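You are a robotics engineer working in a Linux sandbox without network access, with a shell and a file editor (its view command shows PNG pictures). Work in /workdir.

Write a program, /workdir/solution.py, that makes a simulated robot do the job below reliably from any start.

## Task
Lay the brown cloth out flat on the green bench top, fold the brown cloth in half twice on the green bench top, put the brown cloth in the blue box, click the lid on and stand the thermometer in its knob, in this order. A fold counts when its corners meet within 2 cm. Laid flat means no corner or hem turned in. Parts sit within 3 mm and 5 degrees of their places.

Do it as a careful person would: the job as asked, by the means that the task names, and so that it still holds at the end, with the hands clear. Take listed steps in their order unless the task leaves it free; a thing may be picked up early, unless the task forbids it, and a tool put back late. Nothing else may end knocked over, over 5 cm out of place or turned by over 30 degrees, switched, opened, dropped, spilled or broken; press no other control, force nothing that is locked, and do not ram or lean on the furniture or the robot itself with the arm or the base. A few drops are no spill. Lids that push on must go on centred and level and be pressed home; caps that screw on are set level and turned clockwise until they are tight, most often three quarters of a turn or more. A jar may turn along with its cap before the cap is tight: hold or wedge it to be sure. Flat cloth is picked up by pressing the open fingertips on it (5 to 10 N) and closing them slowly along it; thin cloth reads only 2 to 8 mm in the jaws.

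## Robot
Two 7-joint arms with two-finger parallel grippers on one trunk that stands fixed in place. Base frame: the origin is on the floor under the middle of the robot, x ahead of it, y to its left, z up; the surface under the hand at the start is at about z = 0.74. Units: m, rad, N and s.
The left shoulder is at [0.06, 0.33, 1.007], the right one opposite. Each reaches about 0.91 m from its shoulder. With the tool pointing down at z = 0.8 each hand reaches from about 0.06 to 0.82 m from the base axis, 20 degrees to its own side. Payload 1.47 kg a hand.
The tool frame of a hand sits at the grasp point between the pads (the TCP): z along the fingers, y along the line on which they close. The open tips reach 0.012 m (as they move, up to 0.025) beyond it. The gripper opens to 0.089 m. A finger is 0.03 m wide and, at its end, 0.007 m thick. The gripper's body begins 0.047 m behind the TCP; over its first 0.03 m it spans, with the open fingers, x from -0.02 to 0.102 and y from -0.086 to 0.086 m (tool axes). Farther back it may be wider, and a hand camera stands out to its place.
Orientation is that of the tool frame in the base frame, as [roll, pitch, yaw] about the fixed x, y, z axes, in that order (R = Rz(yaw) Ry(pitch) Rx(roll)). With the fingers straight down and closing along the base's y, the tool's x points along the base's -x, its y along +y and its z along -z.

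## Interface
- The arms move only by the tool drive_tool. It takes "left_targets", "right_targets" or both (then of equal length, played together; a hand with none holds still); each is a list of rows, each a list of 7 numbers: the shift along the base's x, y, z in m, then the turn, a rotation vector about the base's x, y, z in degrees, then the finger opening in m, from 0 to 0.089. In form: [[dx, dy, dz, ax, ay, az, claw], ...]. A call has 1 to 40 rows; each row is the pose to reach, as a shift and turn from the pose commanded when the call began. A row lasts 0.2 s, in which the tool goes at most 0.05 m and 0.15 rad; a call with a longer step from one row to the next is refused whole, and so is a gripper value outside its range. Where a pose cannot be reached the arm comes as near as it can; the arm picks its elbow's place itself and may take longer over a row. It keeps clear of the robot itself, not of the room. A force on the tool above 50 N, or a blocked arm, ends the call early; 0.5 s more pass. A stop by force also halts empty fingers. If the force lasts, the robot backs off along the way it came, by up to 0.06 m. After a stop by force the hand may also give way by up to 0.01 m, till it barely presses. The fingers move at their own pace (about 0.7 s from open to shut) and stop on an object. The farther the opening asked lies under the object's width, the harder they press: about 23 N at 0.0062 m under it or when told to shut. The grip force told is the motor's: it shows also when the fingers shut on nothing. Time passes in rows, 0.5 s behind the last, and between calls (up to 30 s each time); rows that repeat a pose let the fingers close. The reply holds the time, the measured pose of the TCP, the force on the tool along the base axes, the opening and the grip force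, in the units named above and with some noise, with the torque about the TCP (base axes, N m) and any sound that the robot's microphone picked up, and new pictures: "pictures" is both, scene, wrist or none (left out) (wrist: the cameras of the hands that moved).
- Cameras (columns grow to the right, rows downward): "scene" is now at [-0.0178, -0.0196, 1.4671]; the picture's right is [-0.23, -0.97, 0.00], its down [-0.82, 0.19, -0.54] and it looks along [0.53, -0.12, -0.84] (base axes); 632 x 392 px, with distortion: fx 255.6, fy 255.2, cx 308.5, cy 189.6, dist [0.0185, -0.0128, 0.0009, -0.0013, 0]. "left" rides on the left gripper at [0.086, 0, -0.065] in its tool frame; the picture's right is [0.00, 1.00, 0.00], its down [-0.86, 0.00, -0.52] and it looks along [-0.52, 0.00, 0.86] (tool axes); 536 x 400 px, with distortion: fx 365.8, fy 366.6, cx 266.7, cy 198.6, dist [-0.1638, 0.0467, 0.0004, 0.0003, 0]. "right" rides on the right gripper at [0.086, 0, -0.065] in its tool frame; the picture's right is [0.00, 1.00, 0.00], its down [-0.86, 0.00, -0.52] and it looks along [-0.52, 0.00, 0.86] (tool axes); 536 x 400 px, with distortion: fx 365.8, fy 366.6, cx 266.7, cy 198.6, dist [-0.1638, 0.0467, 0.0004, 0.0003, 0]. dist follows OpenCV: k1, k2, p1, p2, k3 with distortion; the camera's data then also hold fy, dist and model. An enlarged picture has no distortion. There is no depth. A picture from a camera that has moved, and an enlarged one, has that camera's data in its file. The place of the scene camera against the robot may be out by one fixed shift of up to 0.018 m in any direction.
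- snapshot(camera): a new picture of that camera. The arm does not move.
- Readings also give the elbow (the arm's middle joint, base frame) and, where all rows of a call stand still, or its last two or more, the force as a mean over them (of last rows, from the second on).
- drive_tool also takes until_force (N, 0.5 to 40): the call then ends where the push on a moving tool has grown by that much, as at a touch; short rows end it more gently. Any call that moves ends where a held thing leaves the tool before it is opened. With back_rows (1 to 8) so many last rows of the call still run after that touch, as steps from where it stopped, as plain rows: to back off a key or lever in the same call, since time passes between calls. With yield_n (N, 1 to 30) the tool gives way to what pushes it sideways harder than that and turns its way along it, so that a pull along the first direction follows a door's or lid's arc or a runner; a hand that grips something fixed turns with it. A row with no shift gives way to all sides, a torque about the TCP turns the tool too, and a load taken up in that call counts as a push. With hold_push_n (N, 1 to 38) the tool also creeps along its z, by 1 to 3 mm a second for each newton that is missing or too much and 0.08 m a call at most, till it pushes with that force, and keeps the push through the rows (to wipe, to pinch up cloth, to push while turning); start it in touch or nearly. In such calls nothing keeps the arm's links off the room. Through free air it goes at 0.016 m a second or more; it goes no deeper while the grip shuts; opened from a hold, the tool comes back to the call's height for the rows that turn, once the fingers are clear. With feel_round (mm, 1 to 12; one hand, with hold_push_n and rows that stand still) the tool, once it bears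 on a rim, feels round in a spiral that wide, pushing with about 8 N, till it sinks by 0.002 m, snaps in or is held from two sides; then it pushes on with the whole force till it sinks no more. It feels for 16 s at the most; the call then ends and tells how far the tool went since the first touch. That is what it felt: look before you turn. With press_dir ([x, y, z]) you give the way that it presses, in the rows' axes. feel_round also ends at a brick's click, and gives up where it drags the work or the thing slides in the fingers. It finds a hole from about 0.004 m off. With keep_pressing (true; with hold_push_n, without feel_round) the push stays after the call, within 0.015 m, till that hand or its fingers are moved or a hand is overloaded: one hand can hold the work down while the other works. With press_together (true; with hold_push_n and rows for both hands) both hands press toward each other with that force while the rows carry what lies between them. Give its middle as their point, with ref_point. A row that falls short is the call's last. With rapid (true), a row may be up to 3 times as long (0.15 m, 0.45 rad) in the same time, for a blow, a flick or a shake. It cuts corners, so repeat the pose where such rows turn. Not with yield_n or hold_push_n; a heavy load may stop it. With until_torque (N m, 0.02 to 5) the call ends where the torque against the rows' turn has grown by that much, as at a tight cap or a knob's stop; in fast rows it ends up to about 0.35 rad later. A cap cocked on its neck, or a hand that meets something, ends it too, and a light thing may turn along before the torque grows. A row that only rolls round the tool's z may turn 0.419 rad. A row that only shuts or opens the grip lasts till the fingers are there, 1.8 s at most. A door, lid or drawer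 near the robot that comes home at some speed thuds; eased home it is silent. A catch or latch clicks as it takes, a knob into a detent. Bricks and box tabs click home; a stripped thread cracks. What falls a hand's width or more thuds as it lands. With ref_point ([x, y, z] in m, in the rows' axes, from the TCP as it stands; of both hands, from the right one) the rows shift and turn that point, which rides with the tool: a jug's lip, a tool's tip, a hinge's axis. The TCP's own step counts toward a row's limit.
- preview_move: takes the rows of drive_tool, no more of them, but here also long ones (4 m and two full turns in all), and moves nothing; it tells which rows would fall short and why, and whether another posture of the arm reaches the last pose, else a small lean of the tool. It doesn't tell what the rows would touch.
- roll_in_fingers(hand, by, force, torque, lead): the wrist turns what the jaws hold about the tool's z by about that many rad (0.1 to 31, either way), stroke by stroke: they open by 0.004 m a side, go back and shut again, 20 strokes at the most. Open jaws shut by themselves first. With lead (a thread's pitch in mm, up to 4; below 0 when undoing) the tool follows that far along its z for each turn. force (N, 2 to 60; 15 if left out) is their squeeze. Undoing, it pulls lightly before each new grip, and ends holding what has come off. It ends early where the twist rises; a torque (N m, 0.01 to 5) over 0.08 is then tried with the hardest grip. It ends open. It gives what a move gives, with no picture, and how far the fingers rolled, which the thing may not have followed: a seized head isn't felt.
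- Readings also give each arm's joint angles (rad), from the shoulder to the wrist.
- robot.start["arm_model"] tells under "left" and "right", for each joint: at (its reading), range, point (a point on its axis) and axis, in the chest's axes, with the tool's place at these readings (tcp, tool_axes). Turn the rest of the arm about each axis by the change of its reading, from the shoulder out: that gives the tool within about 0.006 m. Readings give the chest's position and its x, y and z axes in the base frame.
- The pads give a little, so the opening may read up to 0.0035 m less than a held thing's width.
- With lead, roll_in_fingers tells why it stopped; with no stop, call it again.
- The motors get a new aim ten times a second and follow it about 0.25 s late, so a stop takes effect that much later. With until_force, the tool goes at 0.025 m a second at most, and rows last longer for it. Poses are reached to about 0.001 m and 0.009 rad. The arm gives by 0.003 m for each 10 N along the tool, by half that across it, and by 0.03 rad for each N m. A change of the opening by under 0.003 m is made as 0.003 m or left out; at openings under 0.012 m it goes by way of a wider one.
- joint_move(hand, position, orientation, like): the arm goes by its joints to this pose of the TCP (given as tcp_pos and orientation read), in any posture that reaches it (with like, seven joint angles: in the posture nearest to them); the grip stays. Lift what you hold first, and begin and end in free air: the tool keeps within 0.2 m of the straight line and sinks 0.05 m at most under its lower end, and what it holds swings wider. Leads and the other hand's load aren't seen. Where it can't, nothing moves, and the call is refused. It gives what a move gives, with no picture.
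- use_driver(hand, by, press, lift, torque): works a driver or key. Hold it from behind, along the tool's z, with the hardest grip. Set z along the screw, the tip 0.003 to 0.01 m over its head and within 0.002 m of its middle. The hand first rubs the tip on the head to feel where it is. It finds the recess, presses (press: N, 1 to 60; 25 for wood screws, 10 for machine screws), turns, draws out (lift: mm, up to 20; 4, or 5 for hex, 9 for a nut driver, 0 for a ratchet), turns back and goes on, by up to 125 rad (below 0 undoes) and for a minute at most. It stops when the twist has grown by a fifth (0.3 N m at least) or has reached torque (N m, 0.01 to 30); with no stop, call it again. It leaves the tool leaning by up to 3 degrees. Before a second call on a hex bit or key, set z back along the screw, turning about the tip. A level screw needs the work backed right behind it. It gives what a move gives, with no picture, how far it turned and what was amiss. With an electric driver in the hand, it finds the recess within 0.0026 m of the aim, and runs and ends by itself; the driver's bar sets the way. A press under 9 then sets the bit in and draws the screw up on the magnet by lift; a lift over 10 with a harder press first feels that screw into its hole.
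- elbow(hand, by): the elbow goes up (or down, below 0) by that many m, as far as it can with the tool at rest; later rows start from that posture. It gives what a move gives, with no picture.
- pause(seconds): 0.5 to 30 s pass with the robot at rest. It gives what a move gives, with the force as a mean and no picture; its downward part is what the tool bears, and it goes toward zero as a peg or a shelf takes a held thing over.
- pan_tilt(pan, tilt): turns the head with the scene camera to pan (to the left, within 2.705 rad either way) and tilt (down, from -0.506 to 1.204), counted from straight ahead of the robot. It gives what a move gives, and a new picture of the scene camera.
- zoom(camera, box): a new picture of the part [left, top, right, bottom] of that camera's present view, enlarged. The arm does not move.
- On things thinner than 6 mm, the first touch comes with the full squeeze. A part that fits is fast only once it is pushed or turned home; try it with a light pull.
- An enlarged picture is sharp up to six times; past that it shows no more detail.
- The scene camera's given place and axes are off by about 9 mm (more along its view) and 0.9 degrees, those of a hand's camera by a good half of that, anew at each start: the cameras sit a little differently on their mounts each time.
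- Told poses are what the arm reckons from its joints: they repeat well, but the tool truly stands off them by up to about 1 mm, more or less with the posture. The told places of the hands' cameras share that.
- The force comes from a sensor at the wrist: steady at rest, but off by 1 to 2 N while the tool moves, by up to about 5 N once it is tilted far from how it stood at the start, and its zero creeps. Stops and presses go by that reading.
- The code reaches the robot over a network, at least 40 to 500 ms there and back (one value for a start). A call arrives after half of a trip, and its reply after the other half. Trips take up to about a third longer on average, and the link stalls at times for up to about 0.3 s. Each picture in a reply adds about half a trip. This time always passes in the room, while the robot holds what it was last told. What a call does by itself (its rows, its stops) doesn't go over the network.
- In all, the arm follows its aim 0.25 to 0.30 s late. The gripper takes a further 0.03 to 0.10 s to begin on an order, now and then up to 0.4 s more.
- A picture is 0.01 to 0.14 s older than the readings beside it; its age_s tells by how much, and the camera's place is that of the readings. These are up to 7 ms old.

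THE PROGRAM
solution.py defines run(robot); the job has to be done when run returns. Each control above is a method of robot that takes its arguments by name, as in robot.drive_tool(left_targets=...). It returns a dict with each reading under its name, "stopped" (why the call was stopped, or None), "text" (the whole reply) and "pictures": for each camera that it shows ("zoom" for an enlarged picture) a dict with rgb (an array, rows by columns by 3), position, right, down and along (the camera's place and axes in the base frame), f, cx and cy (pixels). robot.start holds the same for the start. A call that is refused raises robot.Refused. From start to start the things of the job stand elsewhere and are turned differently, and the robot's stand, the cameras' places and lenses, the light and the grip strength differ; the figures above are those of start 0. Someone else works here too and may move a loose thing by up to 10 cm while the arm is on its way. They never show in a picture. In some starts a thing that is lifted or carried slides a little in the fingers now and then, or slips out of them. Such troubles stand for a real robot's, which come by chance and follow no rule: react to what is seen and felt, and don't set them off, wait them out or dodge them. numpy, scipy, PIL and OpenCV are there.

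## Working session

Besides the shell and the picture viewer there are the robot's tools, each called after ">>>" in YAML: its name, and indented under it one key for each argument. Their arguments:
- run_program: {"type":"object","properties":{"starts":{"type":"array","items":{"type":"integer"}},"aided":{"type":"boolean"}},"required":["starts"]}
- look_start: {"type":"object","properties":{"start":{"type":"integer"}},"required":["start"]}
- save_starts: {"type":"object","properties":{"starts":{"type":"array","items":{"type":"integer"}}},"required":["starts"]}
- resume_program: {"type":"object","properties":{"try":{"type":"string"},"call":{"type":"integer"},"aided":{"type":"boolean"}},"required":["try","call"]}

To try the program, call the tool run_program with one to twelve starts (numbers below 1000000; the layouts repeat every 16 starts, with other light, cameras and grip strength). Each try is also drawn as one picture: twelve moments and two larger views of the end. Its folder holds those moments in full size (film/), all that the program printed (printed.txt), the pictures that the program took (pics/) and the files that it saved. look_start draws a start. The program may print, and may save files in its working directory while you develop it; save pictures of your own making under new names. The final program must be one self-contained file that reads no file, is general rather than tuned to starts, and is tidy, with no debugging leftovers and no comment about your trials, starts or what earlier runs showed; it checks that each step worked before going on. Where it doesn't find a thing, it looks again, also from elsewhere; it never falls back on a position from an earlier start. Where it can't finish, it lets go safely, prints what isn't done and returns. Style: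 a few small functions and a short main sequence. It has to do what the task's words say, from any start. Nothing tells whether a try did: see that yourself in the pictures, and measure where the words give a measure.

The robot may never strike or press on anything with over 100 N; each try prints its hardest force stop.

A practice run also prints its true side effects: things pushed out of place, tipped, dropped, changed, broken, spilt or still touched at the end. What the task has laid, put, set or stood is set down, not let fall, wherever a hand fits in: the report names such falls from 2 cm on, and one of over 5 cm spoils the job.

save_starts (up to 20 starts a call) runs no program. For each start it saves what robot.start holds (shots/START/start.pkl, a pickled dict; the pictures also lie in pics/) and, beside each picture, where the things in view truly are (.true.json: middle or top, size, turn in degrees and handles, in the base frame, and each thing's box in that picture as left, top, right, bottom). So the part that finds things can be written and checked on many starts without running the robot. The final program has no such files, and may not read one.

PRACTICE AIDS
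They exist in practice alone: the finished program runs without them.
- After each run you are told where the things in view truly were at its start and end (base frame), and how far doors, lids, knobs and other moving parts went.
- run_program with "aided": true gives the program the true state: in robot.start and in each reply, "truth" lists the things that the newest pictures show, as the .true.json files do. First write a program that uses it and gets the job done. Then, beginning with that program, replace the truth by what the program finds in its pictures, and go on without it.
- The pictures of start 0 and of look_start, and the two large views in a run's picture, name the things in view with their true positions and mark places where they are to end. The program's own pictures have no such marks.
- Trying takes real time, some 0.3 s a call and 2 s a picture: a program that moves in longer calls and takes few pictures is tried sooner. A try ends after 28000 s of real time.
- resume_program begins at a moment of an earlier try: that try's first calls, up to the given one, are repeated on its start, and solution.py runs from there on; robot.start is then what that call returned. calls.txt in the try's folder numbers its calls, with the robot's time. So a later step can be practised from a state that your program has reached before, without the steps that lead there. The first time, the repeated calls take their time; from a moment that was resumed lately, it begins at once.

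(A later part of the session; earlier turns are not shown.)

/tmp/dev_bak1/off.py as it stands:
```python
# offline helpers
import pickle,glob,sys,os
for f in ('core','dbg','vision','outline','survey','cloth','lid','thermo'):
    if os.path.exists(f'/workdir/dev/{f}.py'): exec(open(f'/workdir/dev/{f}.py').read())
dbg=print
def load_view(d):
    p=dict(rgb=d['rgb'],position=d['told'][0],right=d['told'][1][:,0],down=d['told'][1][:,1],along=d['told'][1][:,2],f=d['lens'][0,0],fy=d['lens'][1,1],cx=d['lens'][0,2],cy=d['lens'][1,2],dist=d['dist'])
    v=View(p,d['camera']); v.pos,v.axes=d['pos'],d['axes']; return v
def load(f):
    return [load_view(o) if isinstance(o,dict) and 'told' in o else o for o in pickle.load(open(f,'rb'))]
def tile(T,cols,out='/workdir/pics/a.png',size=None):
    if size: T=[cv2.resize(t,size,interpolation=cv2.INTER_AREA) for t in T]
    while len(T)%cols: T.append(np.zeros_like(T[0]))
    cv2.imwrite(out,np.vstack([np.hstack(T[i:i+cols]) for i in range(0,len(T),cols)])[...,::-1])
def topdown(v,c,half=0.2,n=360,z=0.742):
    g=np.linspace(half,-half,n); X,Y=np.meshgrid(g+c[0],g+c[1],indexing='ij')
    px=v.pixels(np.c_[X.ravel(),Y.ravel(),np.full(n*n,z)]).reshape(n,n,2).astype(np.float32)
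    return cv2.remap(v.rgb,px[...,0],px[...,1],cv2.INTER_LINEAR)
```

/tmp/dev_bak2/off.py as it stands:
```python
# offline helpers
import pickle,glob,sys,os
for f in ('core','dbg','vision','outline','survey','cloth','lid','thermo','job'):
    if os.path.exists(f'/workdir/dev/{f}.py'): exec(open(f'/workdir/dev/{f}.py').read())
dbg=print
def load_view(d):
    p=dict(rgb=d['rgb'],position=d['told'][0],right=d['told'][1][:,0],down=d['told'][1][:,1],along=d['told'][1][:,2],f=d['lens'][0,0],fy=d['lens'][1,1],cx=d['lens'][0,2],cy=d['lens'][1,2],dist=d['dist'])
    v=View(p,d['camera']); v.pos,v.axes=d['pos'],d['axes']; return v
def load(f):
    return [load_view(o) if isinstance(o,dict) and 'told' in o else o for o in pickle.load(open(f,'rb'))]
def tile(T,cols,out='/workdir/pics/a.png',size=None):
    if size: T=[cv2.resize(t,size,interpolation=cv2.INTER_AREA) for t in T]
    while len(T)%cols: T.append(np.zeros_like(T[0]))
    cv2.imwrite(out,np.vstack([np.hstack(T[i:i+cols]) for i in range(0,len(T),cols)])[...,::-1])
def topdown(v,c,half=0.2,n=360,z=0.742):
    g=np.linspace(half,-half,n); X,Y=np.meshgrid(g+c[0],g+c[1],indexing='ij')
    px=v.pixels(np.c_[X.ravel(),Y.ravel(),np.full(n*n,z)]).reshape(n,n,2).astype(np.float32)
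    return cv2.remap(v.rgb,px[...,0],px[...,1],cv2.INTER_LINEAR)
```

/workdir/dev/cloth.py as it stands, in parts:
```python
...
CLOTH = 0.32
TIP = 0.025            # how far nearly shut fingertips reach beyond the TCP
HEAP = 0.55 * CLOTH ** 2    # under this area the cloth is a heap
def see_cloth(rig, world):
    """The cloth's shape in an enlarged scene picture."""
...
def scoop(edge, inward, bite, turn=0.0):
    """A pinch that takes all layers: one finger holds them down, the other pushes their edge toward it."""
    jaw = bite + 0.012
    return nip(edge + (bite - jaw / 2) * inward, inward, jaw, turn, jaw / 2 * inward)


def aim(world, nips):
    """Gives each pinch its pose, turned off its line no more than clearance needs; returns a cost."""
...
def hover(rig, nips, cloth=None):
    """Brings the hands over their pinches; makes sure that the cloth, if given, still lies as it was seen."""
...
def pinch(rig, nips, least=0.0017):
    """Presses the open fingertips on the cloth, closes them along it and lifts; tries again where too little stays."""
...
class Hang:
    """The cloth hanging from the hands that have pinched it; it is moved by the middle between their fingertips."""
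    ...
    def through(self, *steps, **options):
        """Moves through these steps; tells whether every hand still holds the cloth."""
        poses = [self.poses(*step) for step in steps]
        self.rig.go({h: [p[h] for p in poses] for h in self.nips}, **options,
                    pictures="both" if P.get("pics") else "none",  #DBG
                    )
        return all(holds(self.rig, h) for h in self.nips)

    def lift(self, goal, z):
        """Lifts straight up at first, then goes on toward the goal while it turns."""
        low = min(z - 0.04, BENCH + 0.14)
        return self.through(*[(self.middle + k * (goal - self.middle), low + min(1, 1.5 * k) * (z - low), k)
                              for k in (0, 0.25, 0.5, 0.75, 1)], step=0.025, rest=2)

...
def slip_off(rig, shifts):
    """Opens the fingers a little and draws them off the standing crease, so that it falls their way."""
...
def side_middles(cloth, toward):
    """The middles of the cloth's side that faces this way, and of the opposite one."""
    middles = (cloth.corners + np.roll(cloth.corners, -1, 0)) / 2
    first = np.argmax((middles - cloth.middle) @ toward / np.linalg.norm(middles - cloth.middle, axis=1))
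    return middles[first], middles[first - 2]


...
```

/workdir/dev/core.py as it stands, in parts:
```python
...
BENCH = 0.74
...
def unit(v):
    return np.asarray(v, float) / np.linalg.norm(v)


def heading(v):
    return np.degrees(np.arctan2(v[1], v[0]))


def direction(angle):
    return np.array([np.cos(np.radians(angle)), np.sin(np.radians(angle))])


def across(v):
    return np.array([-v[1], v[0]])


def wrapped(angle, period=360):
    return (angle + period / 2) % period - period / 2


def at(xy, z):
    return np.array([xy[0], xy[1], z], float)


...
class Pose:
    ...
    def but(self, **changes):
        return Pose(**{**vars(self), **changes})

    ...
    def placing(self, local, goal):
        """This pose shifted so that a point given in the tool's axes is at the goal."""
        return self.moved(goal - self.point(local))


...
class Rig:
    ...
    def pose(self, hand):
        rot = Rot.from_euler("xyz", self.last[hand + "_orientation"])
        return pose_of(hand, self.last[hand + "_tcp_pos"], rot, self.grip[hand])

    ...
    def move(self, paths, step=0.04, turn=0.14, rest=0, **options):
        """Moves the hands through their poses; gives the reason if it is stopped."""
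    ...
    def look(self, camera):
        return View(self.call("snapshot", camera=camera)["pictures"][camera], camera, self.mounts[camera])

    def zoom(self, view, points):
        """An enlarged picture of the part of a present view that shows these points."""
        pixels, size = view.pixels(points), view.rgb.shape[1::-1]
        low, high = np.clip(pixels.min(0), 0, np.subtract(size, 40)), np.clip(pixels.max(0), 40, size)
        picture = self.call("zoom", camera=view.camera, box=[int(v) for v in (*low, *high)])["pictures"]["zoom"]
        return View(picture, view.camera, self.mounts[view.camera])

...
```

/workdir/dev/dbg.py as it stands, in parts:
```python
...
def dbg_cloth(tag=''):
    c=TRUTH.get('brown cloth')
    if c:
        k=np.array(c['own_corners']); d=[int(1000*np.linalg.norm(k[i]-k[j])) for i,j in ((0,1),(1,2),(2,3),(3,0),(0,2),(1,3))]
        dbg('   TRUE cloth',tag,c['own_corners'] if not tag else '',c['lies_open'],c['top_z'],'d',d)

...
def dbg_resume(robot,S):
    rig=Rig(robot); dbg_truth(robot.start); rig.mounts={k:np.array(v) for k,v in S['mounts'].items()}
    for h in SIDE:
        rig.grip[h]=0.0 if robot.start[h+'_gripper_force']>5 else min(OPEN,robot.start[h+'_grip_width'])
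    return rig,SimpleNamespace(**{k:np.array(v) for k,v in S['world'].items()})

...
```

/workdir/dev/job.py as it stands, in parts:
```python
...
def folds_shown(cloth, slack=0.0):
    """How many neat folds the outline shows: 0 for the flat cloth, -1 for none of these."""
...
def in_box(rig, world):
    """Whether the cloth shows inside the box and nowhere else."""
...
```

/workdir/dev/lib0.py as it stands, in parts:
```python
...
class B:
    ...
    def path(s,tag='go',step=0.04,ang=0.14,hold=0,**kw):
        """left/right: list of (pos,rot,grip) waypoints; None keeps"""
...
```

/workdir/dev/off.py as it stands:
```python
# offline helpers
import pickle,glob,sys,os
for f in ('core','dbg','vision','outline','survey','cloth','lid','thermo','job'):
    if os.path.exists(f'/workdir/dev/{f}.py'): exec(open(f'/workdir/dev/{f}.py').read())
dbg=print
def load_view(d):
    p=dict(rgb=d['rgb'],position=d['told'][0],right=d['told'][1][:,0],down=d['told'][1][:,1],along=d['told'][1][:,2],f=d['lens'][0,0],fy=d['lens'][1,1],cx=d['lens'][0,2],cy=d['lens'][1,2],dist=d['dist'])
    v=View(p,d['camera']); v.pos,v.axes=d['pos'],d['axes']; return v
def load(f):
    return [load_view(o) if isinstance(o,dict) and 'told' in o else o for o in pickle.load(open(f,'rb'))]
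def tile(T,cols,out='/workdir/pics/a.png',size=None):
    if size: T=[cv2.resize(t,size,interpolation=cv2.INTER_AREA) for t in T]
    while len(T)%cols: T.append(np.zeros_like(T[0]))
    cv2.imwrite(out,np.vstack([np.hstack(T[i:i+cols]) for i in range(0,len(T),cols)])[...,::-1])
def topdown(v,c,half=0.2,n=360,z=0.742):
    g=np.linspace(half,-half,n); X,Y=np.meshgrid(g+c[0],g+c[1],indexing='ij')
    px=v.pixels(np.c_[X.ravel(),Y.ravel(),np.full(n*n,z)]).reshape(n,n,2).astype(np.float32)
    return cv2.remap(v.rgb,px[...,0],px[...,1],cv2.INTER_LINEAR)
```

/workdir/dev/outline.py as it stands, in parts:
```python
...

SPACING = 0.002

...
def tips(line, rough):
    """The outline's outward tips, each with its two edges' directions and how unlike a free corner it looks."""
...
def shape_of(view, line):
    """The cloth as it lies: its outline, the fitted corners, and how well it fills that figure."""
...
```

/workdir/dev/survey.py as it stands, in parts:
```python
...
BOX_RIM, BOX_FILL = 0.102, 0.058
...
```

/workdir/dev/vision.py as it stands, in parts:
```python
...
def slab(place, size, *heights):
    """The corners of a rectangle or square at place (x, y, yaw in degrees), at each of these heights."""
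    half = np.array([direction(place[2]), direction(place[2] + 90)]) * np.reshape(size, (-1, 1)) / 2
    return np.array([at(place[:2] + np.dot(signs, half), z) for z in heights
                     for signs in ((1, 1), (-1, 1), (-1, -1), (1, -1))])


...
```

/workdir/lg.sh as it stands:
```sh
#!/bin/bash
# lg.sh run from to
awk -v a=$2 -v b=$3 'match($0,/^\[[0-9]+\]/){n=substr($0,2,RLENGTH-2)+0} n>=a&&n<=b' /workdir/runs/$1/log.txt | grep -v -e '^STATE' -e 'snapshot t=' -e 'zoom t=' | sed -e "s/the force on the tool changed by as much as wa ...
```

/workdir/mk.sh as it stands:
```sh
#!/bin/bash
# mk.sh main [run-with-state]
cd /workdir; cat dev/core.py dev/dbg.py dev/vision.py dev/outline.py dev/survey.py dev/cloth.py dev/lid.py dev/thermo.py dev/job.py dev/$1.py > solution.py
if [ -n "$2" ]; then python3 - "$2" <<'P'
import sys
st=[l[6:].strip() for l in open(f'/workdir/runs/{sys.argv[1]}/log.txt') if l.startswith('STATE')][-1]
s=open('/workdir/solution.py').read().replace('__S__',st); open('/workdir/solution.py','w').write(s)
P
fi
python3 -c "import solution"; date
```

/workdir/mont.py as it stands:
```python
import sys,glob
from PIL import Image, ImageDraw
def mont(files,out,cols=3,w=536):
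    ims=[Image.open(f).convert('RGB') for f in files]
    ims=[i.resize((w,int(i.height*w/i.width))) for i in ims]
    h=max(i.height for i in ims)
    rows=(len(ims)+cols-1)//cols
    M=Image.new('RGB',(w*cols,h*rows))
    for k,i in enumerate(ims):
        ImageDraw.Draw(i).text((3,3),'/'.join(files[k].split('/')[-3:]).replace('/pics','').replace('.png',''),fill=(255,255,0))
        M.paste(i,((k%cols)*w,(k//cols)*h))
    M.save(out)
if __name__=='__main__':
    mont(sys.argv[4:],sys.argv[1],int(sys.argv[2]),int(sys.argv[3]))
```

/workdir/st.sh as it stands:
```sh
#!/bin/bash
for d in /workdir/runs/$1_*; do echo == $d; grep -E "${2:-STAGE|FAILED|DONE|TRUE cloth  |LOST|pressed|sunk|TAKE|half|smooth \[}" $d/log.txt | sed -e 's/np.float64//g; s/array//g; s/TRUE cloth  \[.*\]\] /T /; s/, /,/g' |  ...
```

View /workdir/pics/a.png

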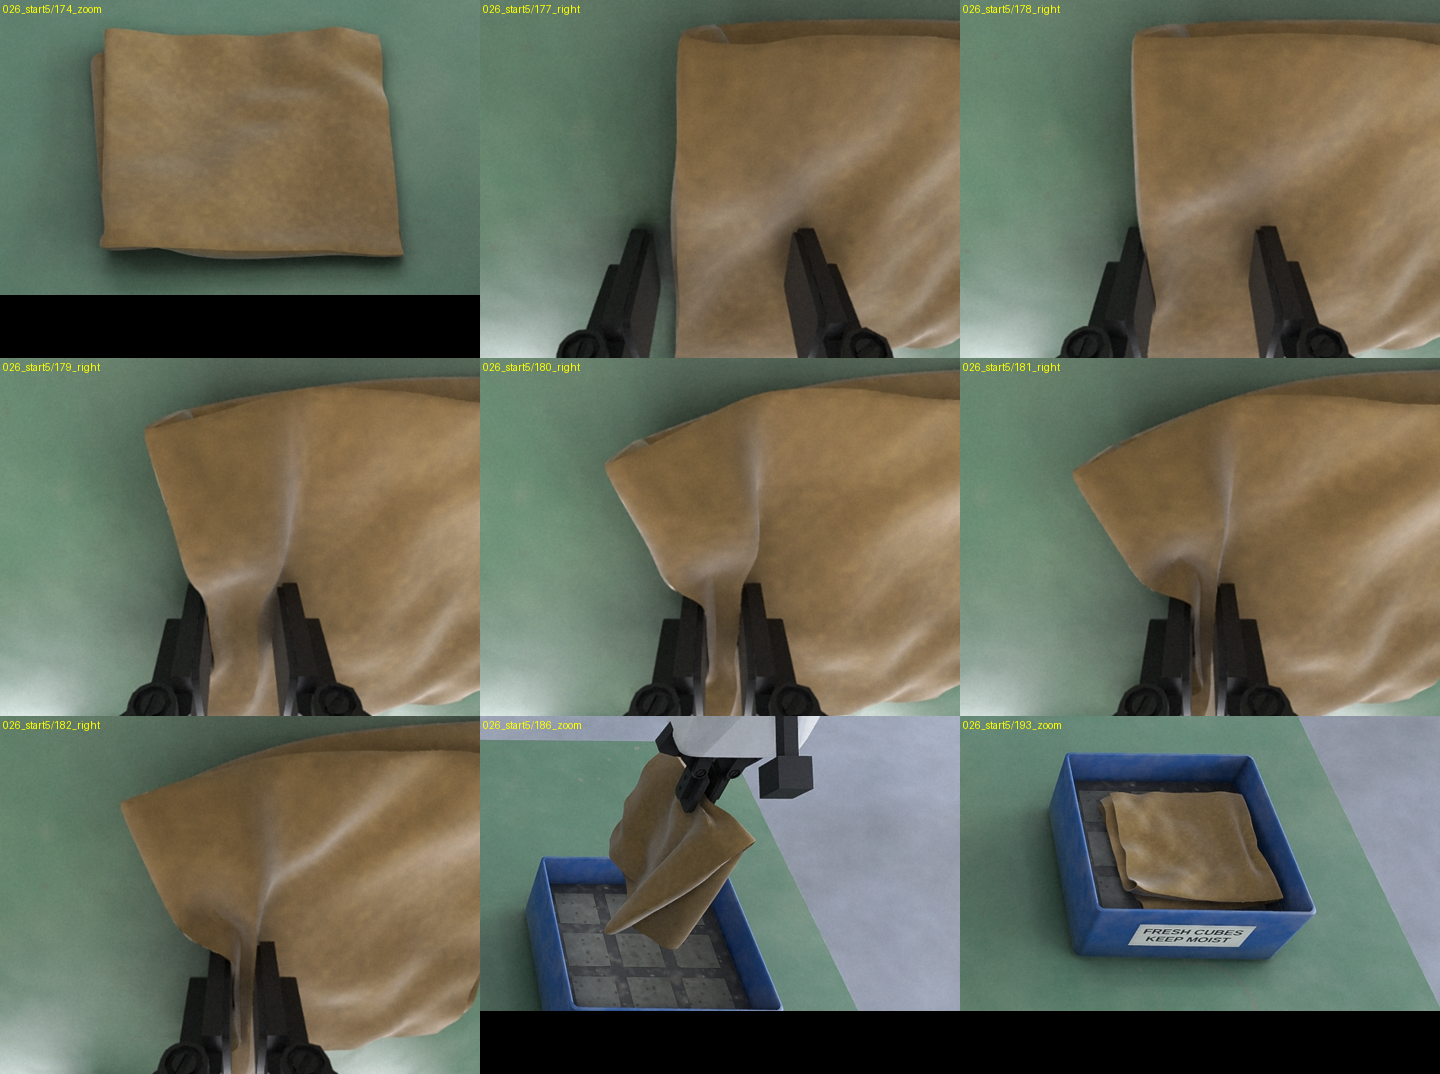

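```bash
cd /workdir && cat > dev/e13.py <<'E'


P=dict(tilt=12,inset=0.001,pics=False,bite=0.046,tilt4=6,along=0.0,force=8,roll=0)
def peek(rig,middle):
    rig.zoom(rig.look('scene'),[at(middle+[dx,dy],z) for dx in (-0.1,0.1) for dy in (-0.1,0.2) for z in (0.76,0.95)]); dbg_cloth()
def run(robot):
    rig,world=dbg_resume(robot,__S__)
    cloth=see_cloth(rig,world)
    crease, hems = side_middles(cloth, [-1, 0])
    inward, way = unit(hems - crease), direction(wrapped(world.box[2], 90) - 90)
    crease = crease + P["along"] * across(inward)
    nips = {"right": scoop(crease, inward, P["bite"], wrapped(heading(-way) - heading(inward)))}
    aim(world, nips)
    n = nips["right"]
    n.pose = n.pose.but(lean=P["tilt4"] * inward).placing([0, 0, TIP], at(n.point, BENCH + n.jaw / 2 * np.radians(P["tilt4"])))
    hover(rig, nips)
    pinch(rig,nips)
    hang, middle = Hang(rig, nips), world.box[:2] + P["along"] * across(-way)
    hang.lift(middle - way * 0.2, BENCH + 0.18)
    peek(rig,middle)
    hang.through((middle - way * 0.06, BENCH+0.15),step=0.02)
    peek(rig,middle)
    hang.through((middle + way * 0.02, BENCH+0.11), (middle + way * (0.096-P['bite']), BENCH+BOX_FILL+0.012), step=0.02)
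    slip_off(rig, {"right": 0.012 * way})
    rig.move({'right':rig.pose('right').but(pos=[0.35,-0.5,1.05])},step=0.048)
    in_box(rig,world)
E
./mk.sh e13 025_start5
```

```text
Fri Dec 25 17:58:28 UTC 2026
```

>>> resume_program:
  try: "025_start5"
  call: 139
  aided: true

```text
start 5: the program ran to its end; ended at 316 s after 19 calls; force stops 0; side effects: none; picture: runs/028_start5/film.png
truly, at the start (base frame, m): brown cloth middle [0.443, -0.038, 0.755], its own corners [[0.5, 0.003, 0.741], [0.547, -0.057, 0.749], [0.336, -0.086, 0.741], [0.395, 0.085, 0.742]], 30% lying open; green bench top top [0.6, 0.0, 0.74], turned -90.0 degrees; blue box top [0.47, -0.325, 0.798], turned -90.0 degrees; thermometer middle [0.325, 0.114, 0.76], turned 130.0 degrees; white lid middle [0.54, 0.387, 0.76], turned 111.0 degrees; thermometer stand middle [0.309, 0.218, 0.758], turned -95.0 degrees; blue box middle [0.47, -0.325, 0.791], turned -90.0 degrees
truly, at the end (base frame, m): brown cloth middle [0.477, -0.33, 0.804], its own corners [[0.552, -0.251, 0.799], [0.546, -0.258, 0.808], [0.567, -0.261, 0.799], [0.549, -0.247, 0.799]], 26% lying open; green bench top top [0.6, 0.0, 0.74], turned -90.0 degrees; blue box top [0.47, -0.325, 0.798], turned -90.0 degrees; thermometer middle [0.325, 0.333, 0.76], turned 49.0 degrees; white lid middle [0.541, 0.388, 0.76], turned 90.0 degrees; blue box middle [0.47, -0.325, 0.791], turned -90.0 degrees; thermometer stand middle [0.309, 0.218, 0.758], turned -95.0 degrees
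```

```bash
cd /workdir; d=$(ls -d runs/* | tail -1); echo $d; ./lg.sh $(basename $d) 6 999 200; python3 mont.py pics/a.png 3 480 $(ls runs/027*/pics/*zoom.png | tail -2) $d/pics/*zoom.png
```

```text
runs/028_start5
[6] press<pinch  t=295.8 | r [0.4974,0.0318,0.7646] y-84 l[6,1] F[-2.6,-3.0,8.9] w0.0588
[7] press<pinch  t=299.1 | r [0.5271,0.036,0.7671] y-84 l[6,1] F[-2.4,-0.4,8.8] w0.012
[8] pinch  t=300.4 | r [0.5254,0.0344,0.7823] y-84 l[6,1] F[-0.2,-0.1,0.4] w0.0068
[9] go<through<lift  t=304.9 | r [0.471,-0.1265,0.9451] y-0 l[0,0] F[0.0,0.0,-0.5] w0.0065
   TRUE cloth  [[0.549,-0.119,0.793],[0.538,-0.1,0.801],[0.534,-0.151,0.789],[0.547,-0.117,0.786]] 0.09 0.949 d [23,52,36,7,35,24]
[12] go<through  t=307.6 | r [0.47,-0.2665,0.9153] y0 l[0,0] F[0.0,0.1,-0.3] w0.0065
   TRUE cloth  [[0.552,-0.199,0.791],[0.542,-0.189,0.801],[0.564,-0.211,0.796],[0.549,-0.198,0.784]] 0.16 0.92 d [17,31,23,7,17,20]
[15] go<through  t=310.3 | r [0.4712,-0.3761,0.8351] y0 l[0,0] F[0.1,-0.4,0.9] w0.0065
[16] go<slip_off  t=311.8 | r [0.4709,-0.3767,0.8351] y0 l[0,0] F[0.0,-0.3,0.1] w0.0185
[17] go<slip_off  t=314.0 | r [0.4714,-0.3876,0.8955] y0 l[0,0] F[0.3,0.1,-0.1] w0.0185
[18]   t=315.7 | r [0.3494,-0.5006,1.0495] y0 l[0,0] F[-0.2,0.4,0.0] w0.0185
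   TRUE cloth  [[0.552,-0.251,0.799],[0.546,-0.258,0.808],[0.567,-0.261,0.799],[0.549,-0.247,0.799]] 0.26 0.833 d [12,23,22,5,18,14]
```

View /workdir/pics/a.png

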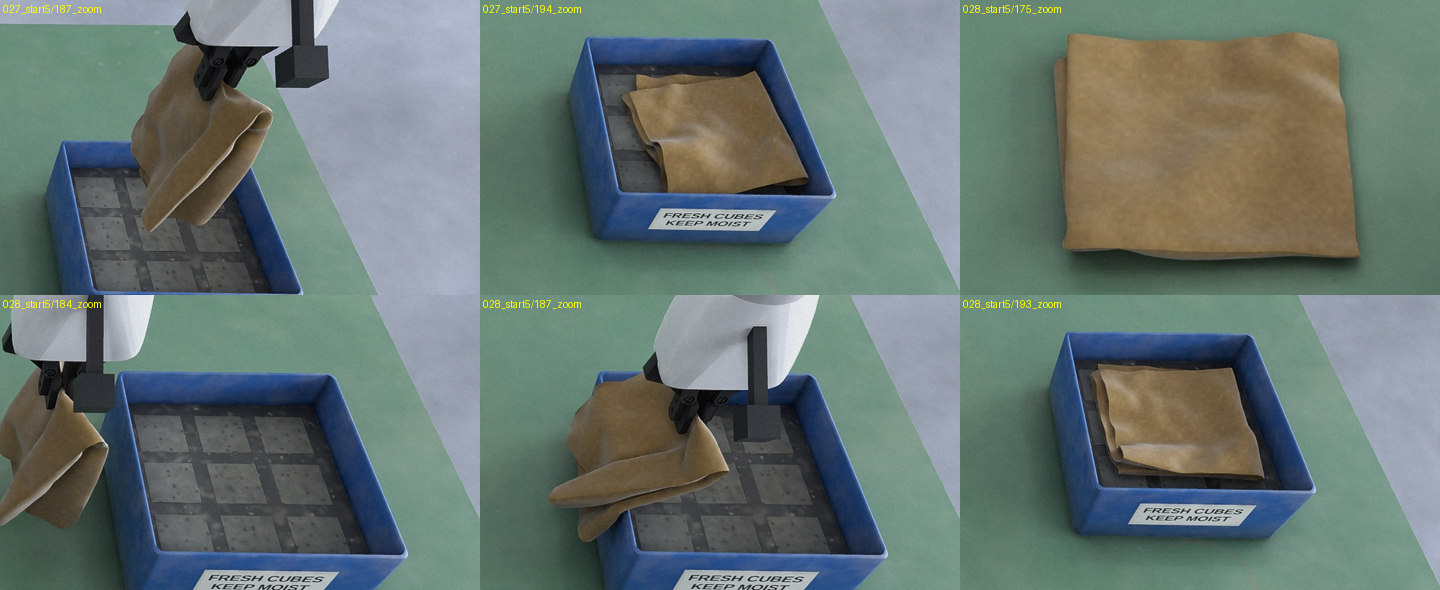

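```bash
cd /workdir && nproc; for d in runs/02[345]_*; do echo $d $(stat -c %y $d/0*_*.pkl | sort | sed -n '1p;$p' | cut -c12-19) $(stat -c %y $d/log.txt | cut -c12-19) $(grep -oE "real [0-9]+" $d/log.txt | tail -1); done
```

```text
2
runs/023_start5 16:36:25 16:38:39 16:38:39
runs/024_start0 16:46:57 16:56:15 16:56:15 real 646
runs/024_start13 16:46:20 16:58:23 16:58:23 real 774
runs/024_start5 16:46:23 16:59:05 16:59:05 real 815
runs/024_start8 16:46:59 16:59:42 16:59:42 real 851
runs/025_start0 17:05:18 17:26:39 17:28:15 real 1351
runs/025_start11 17:04:56 17:27:21 17:28:32 real 1392
runs/025_start5 17:04:55 17:23:17 17:23:32 real 1064
runs/025_start8 17:05:23 17:23:40 17:26:39 real 1174
```

```bash
cd /workdir && cat /tmp/plans.py; python3 /tmp/plans.py 5 300 runs/025_start0 runs/025_start8; ./st.sh 025 "TAKE|half|FAILED|LOST" 200 | head -60
```

```text
exec(open('/workdir/dev/off.py').read()); P=dict(diag=0.037,jaw=0.036)
T=[]
for d in sys.argv[3:]:
  for f in (sorted(glob.glob(d+'/*_cloth.pkl')) if os.path.isdir(d) else [d]):
    st=eval([l[6:] for l in open(os.path.dirname(f)+'/log.txt') if l.startswith('STATE')][-1])
    w=SimpleNamespace(**{k:np.array(v) for k,v in st['world'].items()}); w.let_go=[]
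    v,line,tr=load(f); cl=shape_of(v,line); n=int(sys.argv[2])
    c=(line.min(0)+line.max(0))/2; half=max(0.12,np.ptp(line,axis=0).max()/2+0.03); im=topdown(v,c,half,n)
    px=lambda P:(int((c[1]+half-P[1])/(2*half)*n),int((c[0]+half-P[0])/(2*half)*n))
    for t in tips(line,cl.rough): cv2.putText(im,'%.1f'%t.doubt,tuple(np.clip(np.array(px(t.pos))-[10,0],[0,25],[n-25,n-3]).tolist()),0,0.4,(255,255,255),1)
    pl=hem_plans(w,cl)
    if pl:
        for h,k in pl[0][1].items():
            e=direction(k.pose.yaw+90)*k.jaw/2
            for s in(1,-1): cv2.line(im,px(k.point+s*e+0.015*across(unit(e))),px(k.point+s*e-0.015*across(unit(e))),(255,0,0) if h=='left' else (0,0,255),2)
    cv2.putText(im,f.split('/')[-2].split('_',1)[1]+' '+f.split('/')[-1][:3]+' %d'%folds_shown(cl),(3,12),0,0.4,(255,255,0),1); T.append(im)
tile(T,int(sys.argv[1]))
== /workdir/runs/025_start0
   TAKE {'left': (([ 0.3544,-0.0262]),0.036,30),'right': (([ 0.3317,-0.1273]),0.04,-4)} [-1.  0.]
half 0.09984914386697111
   TAKE {'left': (([ 0.3367,-0.1587]),0.036,-72),'right': (([ 0.5941,-0.1908]),0.036,-85)} [-1.  0.]
half 0.1225504706364461
   TAKE {'left': (([ 0.6385,-0.0053]),0.036,130),'right': (([0.372 ,0.0659]),0.036,95)} [-1.  0.]
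half 0.12316661371263687
   TAKE {'left': (([0.3673,0.0839]),0.04,27),'right': (([ 0.371 ,-0.1925]),0.036,-8)} [-1.  0.]
half 0.13092619255027096
   TAKE {'left': (([0.3747,0.0841]),0.04,7),'right': (([ 0.3715,-0.1926]),0.036,-3)} [-1.  0.]
half 0.12271052134880057
FAILED a move was cut short: stopped in row 4 (left hand): the held thing left the tool; the commanded pose is now the measured one
   TAKE {'right': (([ 0.6462,-0.1125]),0.04,-7),'left': (([0.5763,0.1335]),0.036,-9)} [1. 0.]
half 0.11611855343133638
   TAKE {'left': (([0.3676,0.0591]),0.04,42),'right': (([ 0.3605,-0.2031]),0.036,-2)} [-1.  0.]
half 0.11615378510945686
   TAKE {'left': (([0.3798,0.0703]),0.036,5),'right': (([ 0.3804,-0.191 ]),0.036,-6)} [-1.  0.]
half 0.11830818192745789
   TAKE {'left': (([0.3492,0.0736]),0.04,36),'right': (([ 0.3642,-0.1893]),0.036,-4)} [-1.  0.]
half 0.12115221422527105
FAILED the cloth does not come out neat
== /workdir/runs/025_start11
   TAKE {'left': (([0.5081,0.0816]),0.036,43),'right': (([ 0.5073,-0.065 ]),0.036,-21)} [-1.  0.]
half 0.1226822907081505
   TAKE {'left': (([0.6657,0.1412]),0.036,93),'right': (([0.4078,0.1917]),0.04,64)} [-1.  0.]
half 0.12537910642363093
   TAKE {'right': (([ 0.6864,-0.1043]),0.036,-1),'left': (([0.6824,0.1658]),0.036,16)} [1. 0.]
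half 0.12516405836852063
half 0.14688584769791047
half 0.06562528838488345
   TAKE {'left': (([ 0.5064,-0.0183]),0.036,-88),'right': (([ 0.6085,-0.031 ]),0.04,-90)} [-1.  0.]
FAILED the fingers do not catch the cloth
   TAKE {'left': (([0.4304,0.0479]),0.04,27),'right': (([ 0.5149,-0.0575]),0.036,-71)} [-1.  0.]
FAILED the fingers do not catch the cloth
   TAKE {'right': (([ 0.6551,-0.0374]),0.04,14),'left': (([0.5787,0.0555]),0.04,-35)} [1. 0.]
FAILED the fingers do not catch the cloth
   TAKE {'right': (([ 0.6614,-0.0249]),0.04,-46),'left': (([0.5639,0.0153]),0.04,-117)} [1. 0.]
FAILED the right hand fell short of its aim
FAILED the cloth does not come out neat
== /workdir/runs/025_start5
   TAKE {'left': (([0.3893,0.0468]),0.036,58),'right': (([ 0.3464,-0.079 ]),0.04,-29)} [-1.  0.]
half 0.1183895511809773
   TAKE {'left': (([0.6525,0.1578]),0.036,90),'right': (([0.3842,0.1605]),0.036,92)} [-1.  0.]
half 0.12286552057098495
   TAKE {'left': (([0.4082,0.1616]),0.036,11),'right': (([ 0.4045,-0.1013]),0.036,-12)} [-1.  0.]
half 0.12242872279477933
half 0.14821879805508398
half 0.0655632683287115
FAILED a move was cut short: stopped in row 7 (left hand): the force on the tool changed by as much as was asked; the commanded pose now lies on the row's line,as far along as the tool got
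FAILED a move was cut short: stopped in row 6 (left hand): the force on the tool changed by as much as was asked; the commanded pose now lies on the row's line,as far along as the tool got
FAILED a move was cut short: stopped in row 6 (left hand): the force on the tool changed by as much as was asked; the commanded pose now lies on the row's line,as far along as the tool got
FAILED a move was cut short: stopped in row 6 (left hand): the force on the tool changed by as much as was asked; the commanded pose now lies on the row's line,as far along as the tool got
== /workdir/runs/025_start8
   TAKE {'left': (([0.3573,0.1241]),0.036,64),'right': (([0.2924,0.0088]),0.04,-25)} [-1.  0.]
FAILED the fingers do not catch the cloth
   TAKE {'left': (([0.2651,0.0592]),0.036,-47),'right': (([ 0.4519,-0.0167]),0.04,-91)} [-1.  0.]
half 0.11238392282038805
   TAKE {'left': (([0.6434,0.1813]),0.036,91),'right': (([0.3756,0.1953]),0.036,91)} [-1.  0.]
half 0.12347132309221362
   TAKE {'left': (([0.3718,0.2186]),0.036,6),'right': (([ 0.3712,-0.0468]),0.036,-10)} [-1.  0.]
```

View /workdir/pics/a.png

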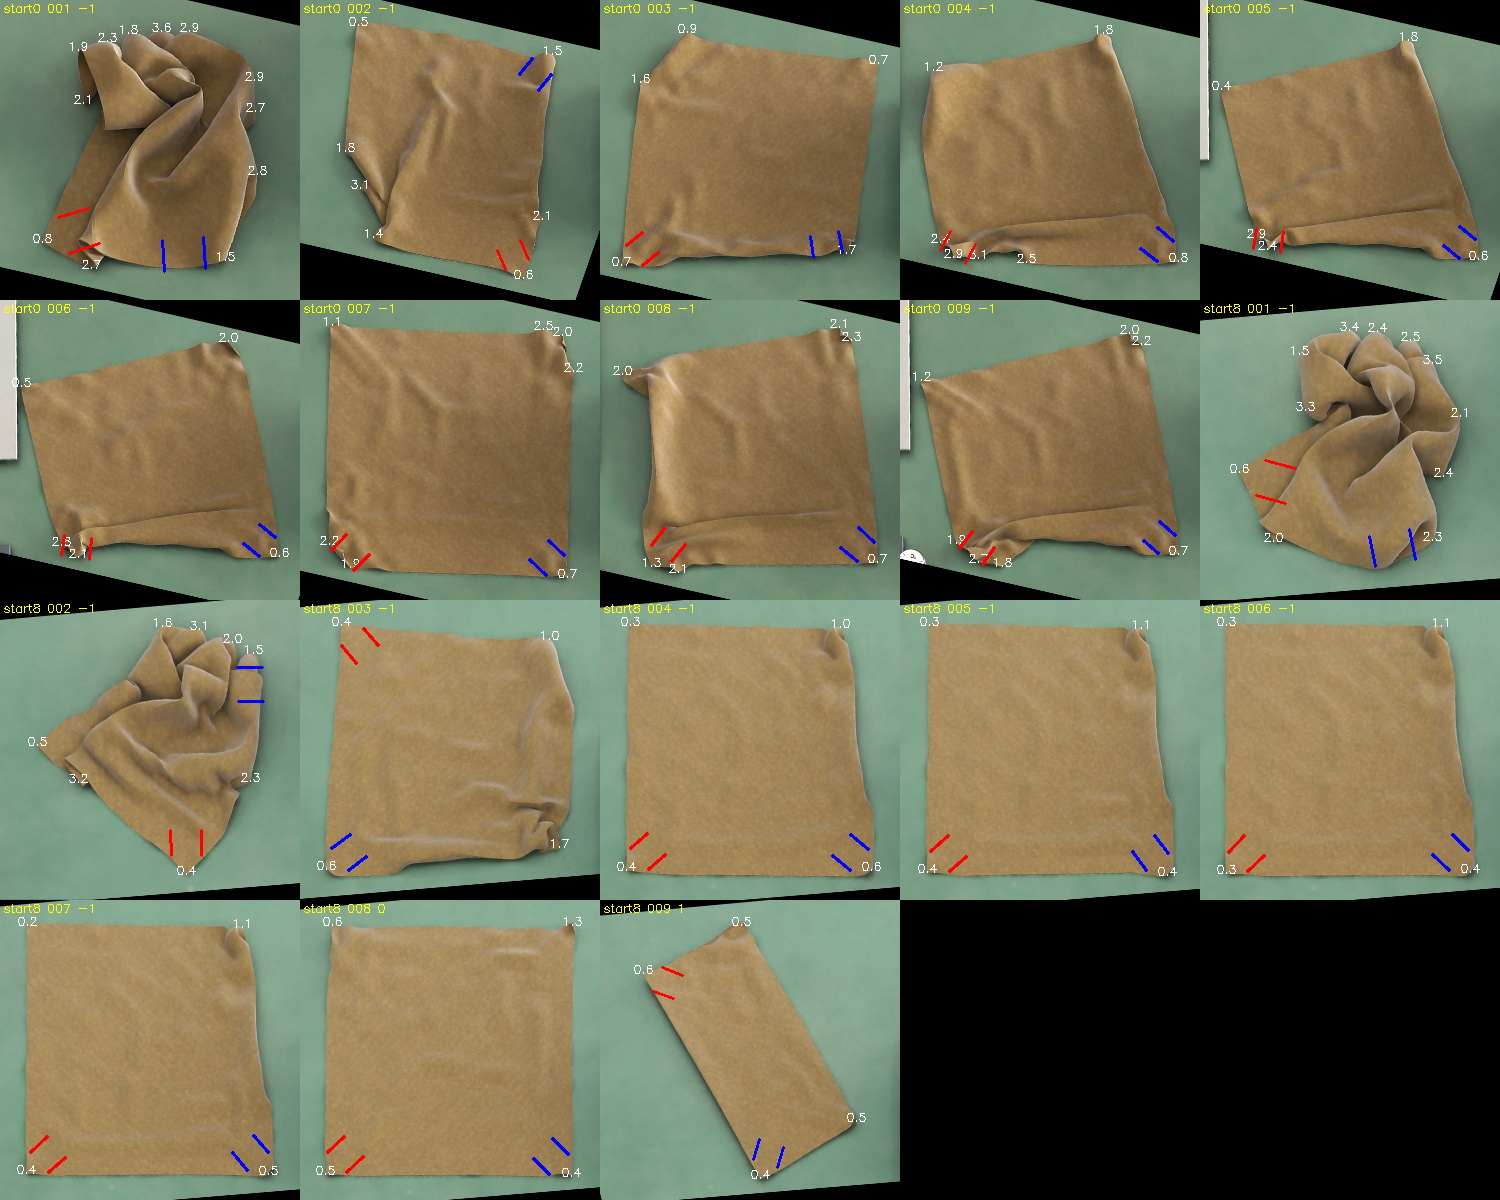

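```bash
cd /workdir && cp -r dev /tmp/dev_bak3 && cat >> dev/outline.py <<'E'


def square_round(cloth):
    """The corners of the full-size square that holds the outline and runs along most of its smooth stretches."""
    tangents = heading((np.roll(cloth.line, -4, 0) - np.roll(cloth.line, 4, 0)).T)

    def two_sides(angle):
        run = cloth.line @ direction(angle)
        weight = (1 - 0.7 * cloth.rough) * (abs(wrapped(tangents - angle + 90, 180)) < 20)
        middles = np.linspace(run.max() - FULL / 2, run.min() + FULL / 2, 60)
        scores = np.exp(-((abs(run - middles[:, None]) - FULL / 2) / 0.005) ** 2) @ weight
        return scores.max(), middles[scores.argmax()] * direction(angle)

    fits = np.array([two_sides(angle) for angle in range(180)], object).reshape(2, 90, 2).sum(0)
    angle = np.argmax(fits[:, 0])
    return slab(np.r_[fits[angle, 1], angle], FULL, 0)[:, :2]
E
sed -i 's/^SPACING = 0.002/SPACING = 0.002\nFULL = 0.325           # the side of the flat cloth'"'"'s outline/' dev/outline.py
cat > /tmp/sq.py <<'E'
exec(open('/workdir/dev/off.py').read()); P=dict(diag=0.037,jaw=0.036)
T=[]
for d in sys.argv[3:]:
  for f in (sorted(glob.glob(d+'/*_cloth.pkl')) if os.path.isdir(d) else [d]):
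    v,line,tr=load(f); cl=shape_of(v,line); n=int(sys.argv[2])
    if cl.area<HEAP or folds_shown(cl)==0 or cl.area>0.99*CLOTH**2: continue
    sq=square_round(cl); c=sq.mean(0); half=0.21; im=topdown(v,c,half,n)
    px=lambda P:(int((c[1]+half-P[1])/(2*half)*n),int((c[0]+half-P[0])/(2*half)*n))
    for a,b in zip(sq,np.roll(sq,1,0)): cv2.line(im,px(a),px(b),(255,255,255),1)
    for t in tips(line,cl.rough): cv2.putText(im,'%.1f'%t.doubt,tuple(np.clip(np.array(px(t.pos))-[10,0],[0,25],[n-25,n-3]).tolist()),0,0.35,(255,255,0),1)
    for p in tr['own_corners']: cv2.circle(im,px(p),3,(255,0,0),-1)
    cv2.putText(im,f.split('/')[-2].replace('_start','_')+' '+f.split('/')[-1][:3]+' %.2f'%(cl.area/CLOTH**2),(3,12),0,0.4,(255,255,0),1); T.append(im)
print(len(T)); tile(T,int(sys.argv[1]))
E
python3 /tmp/sq.py 7 230 runs/02[1-5]_*
```

```text
38
```

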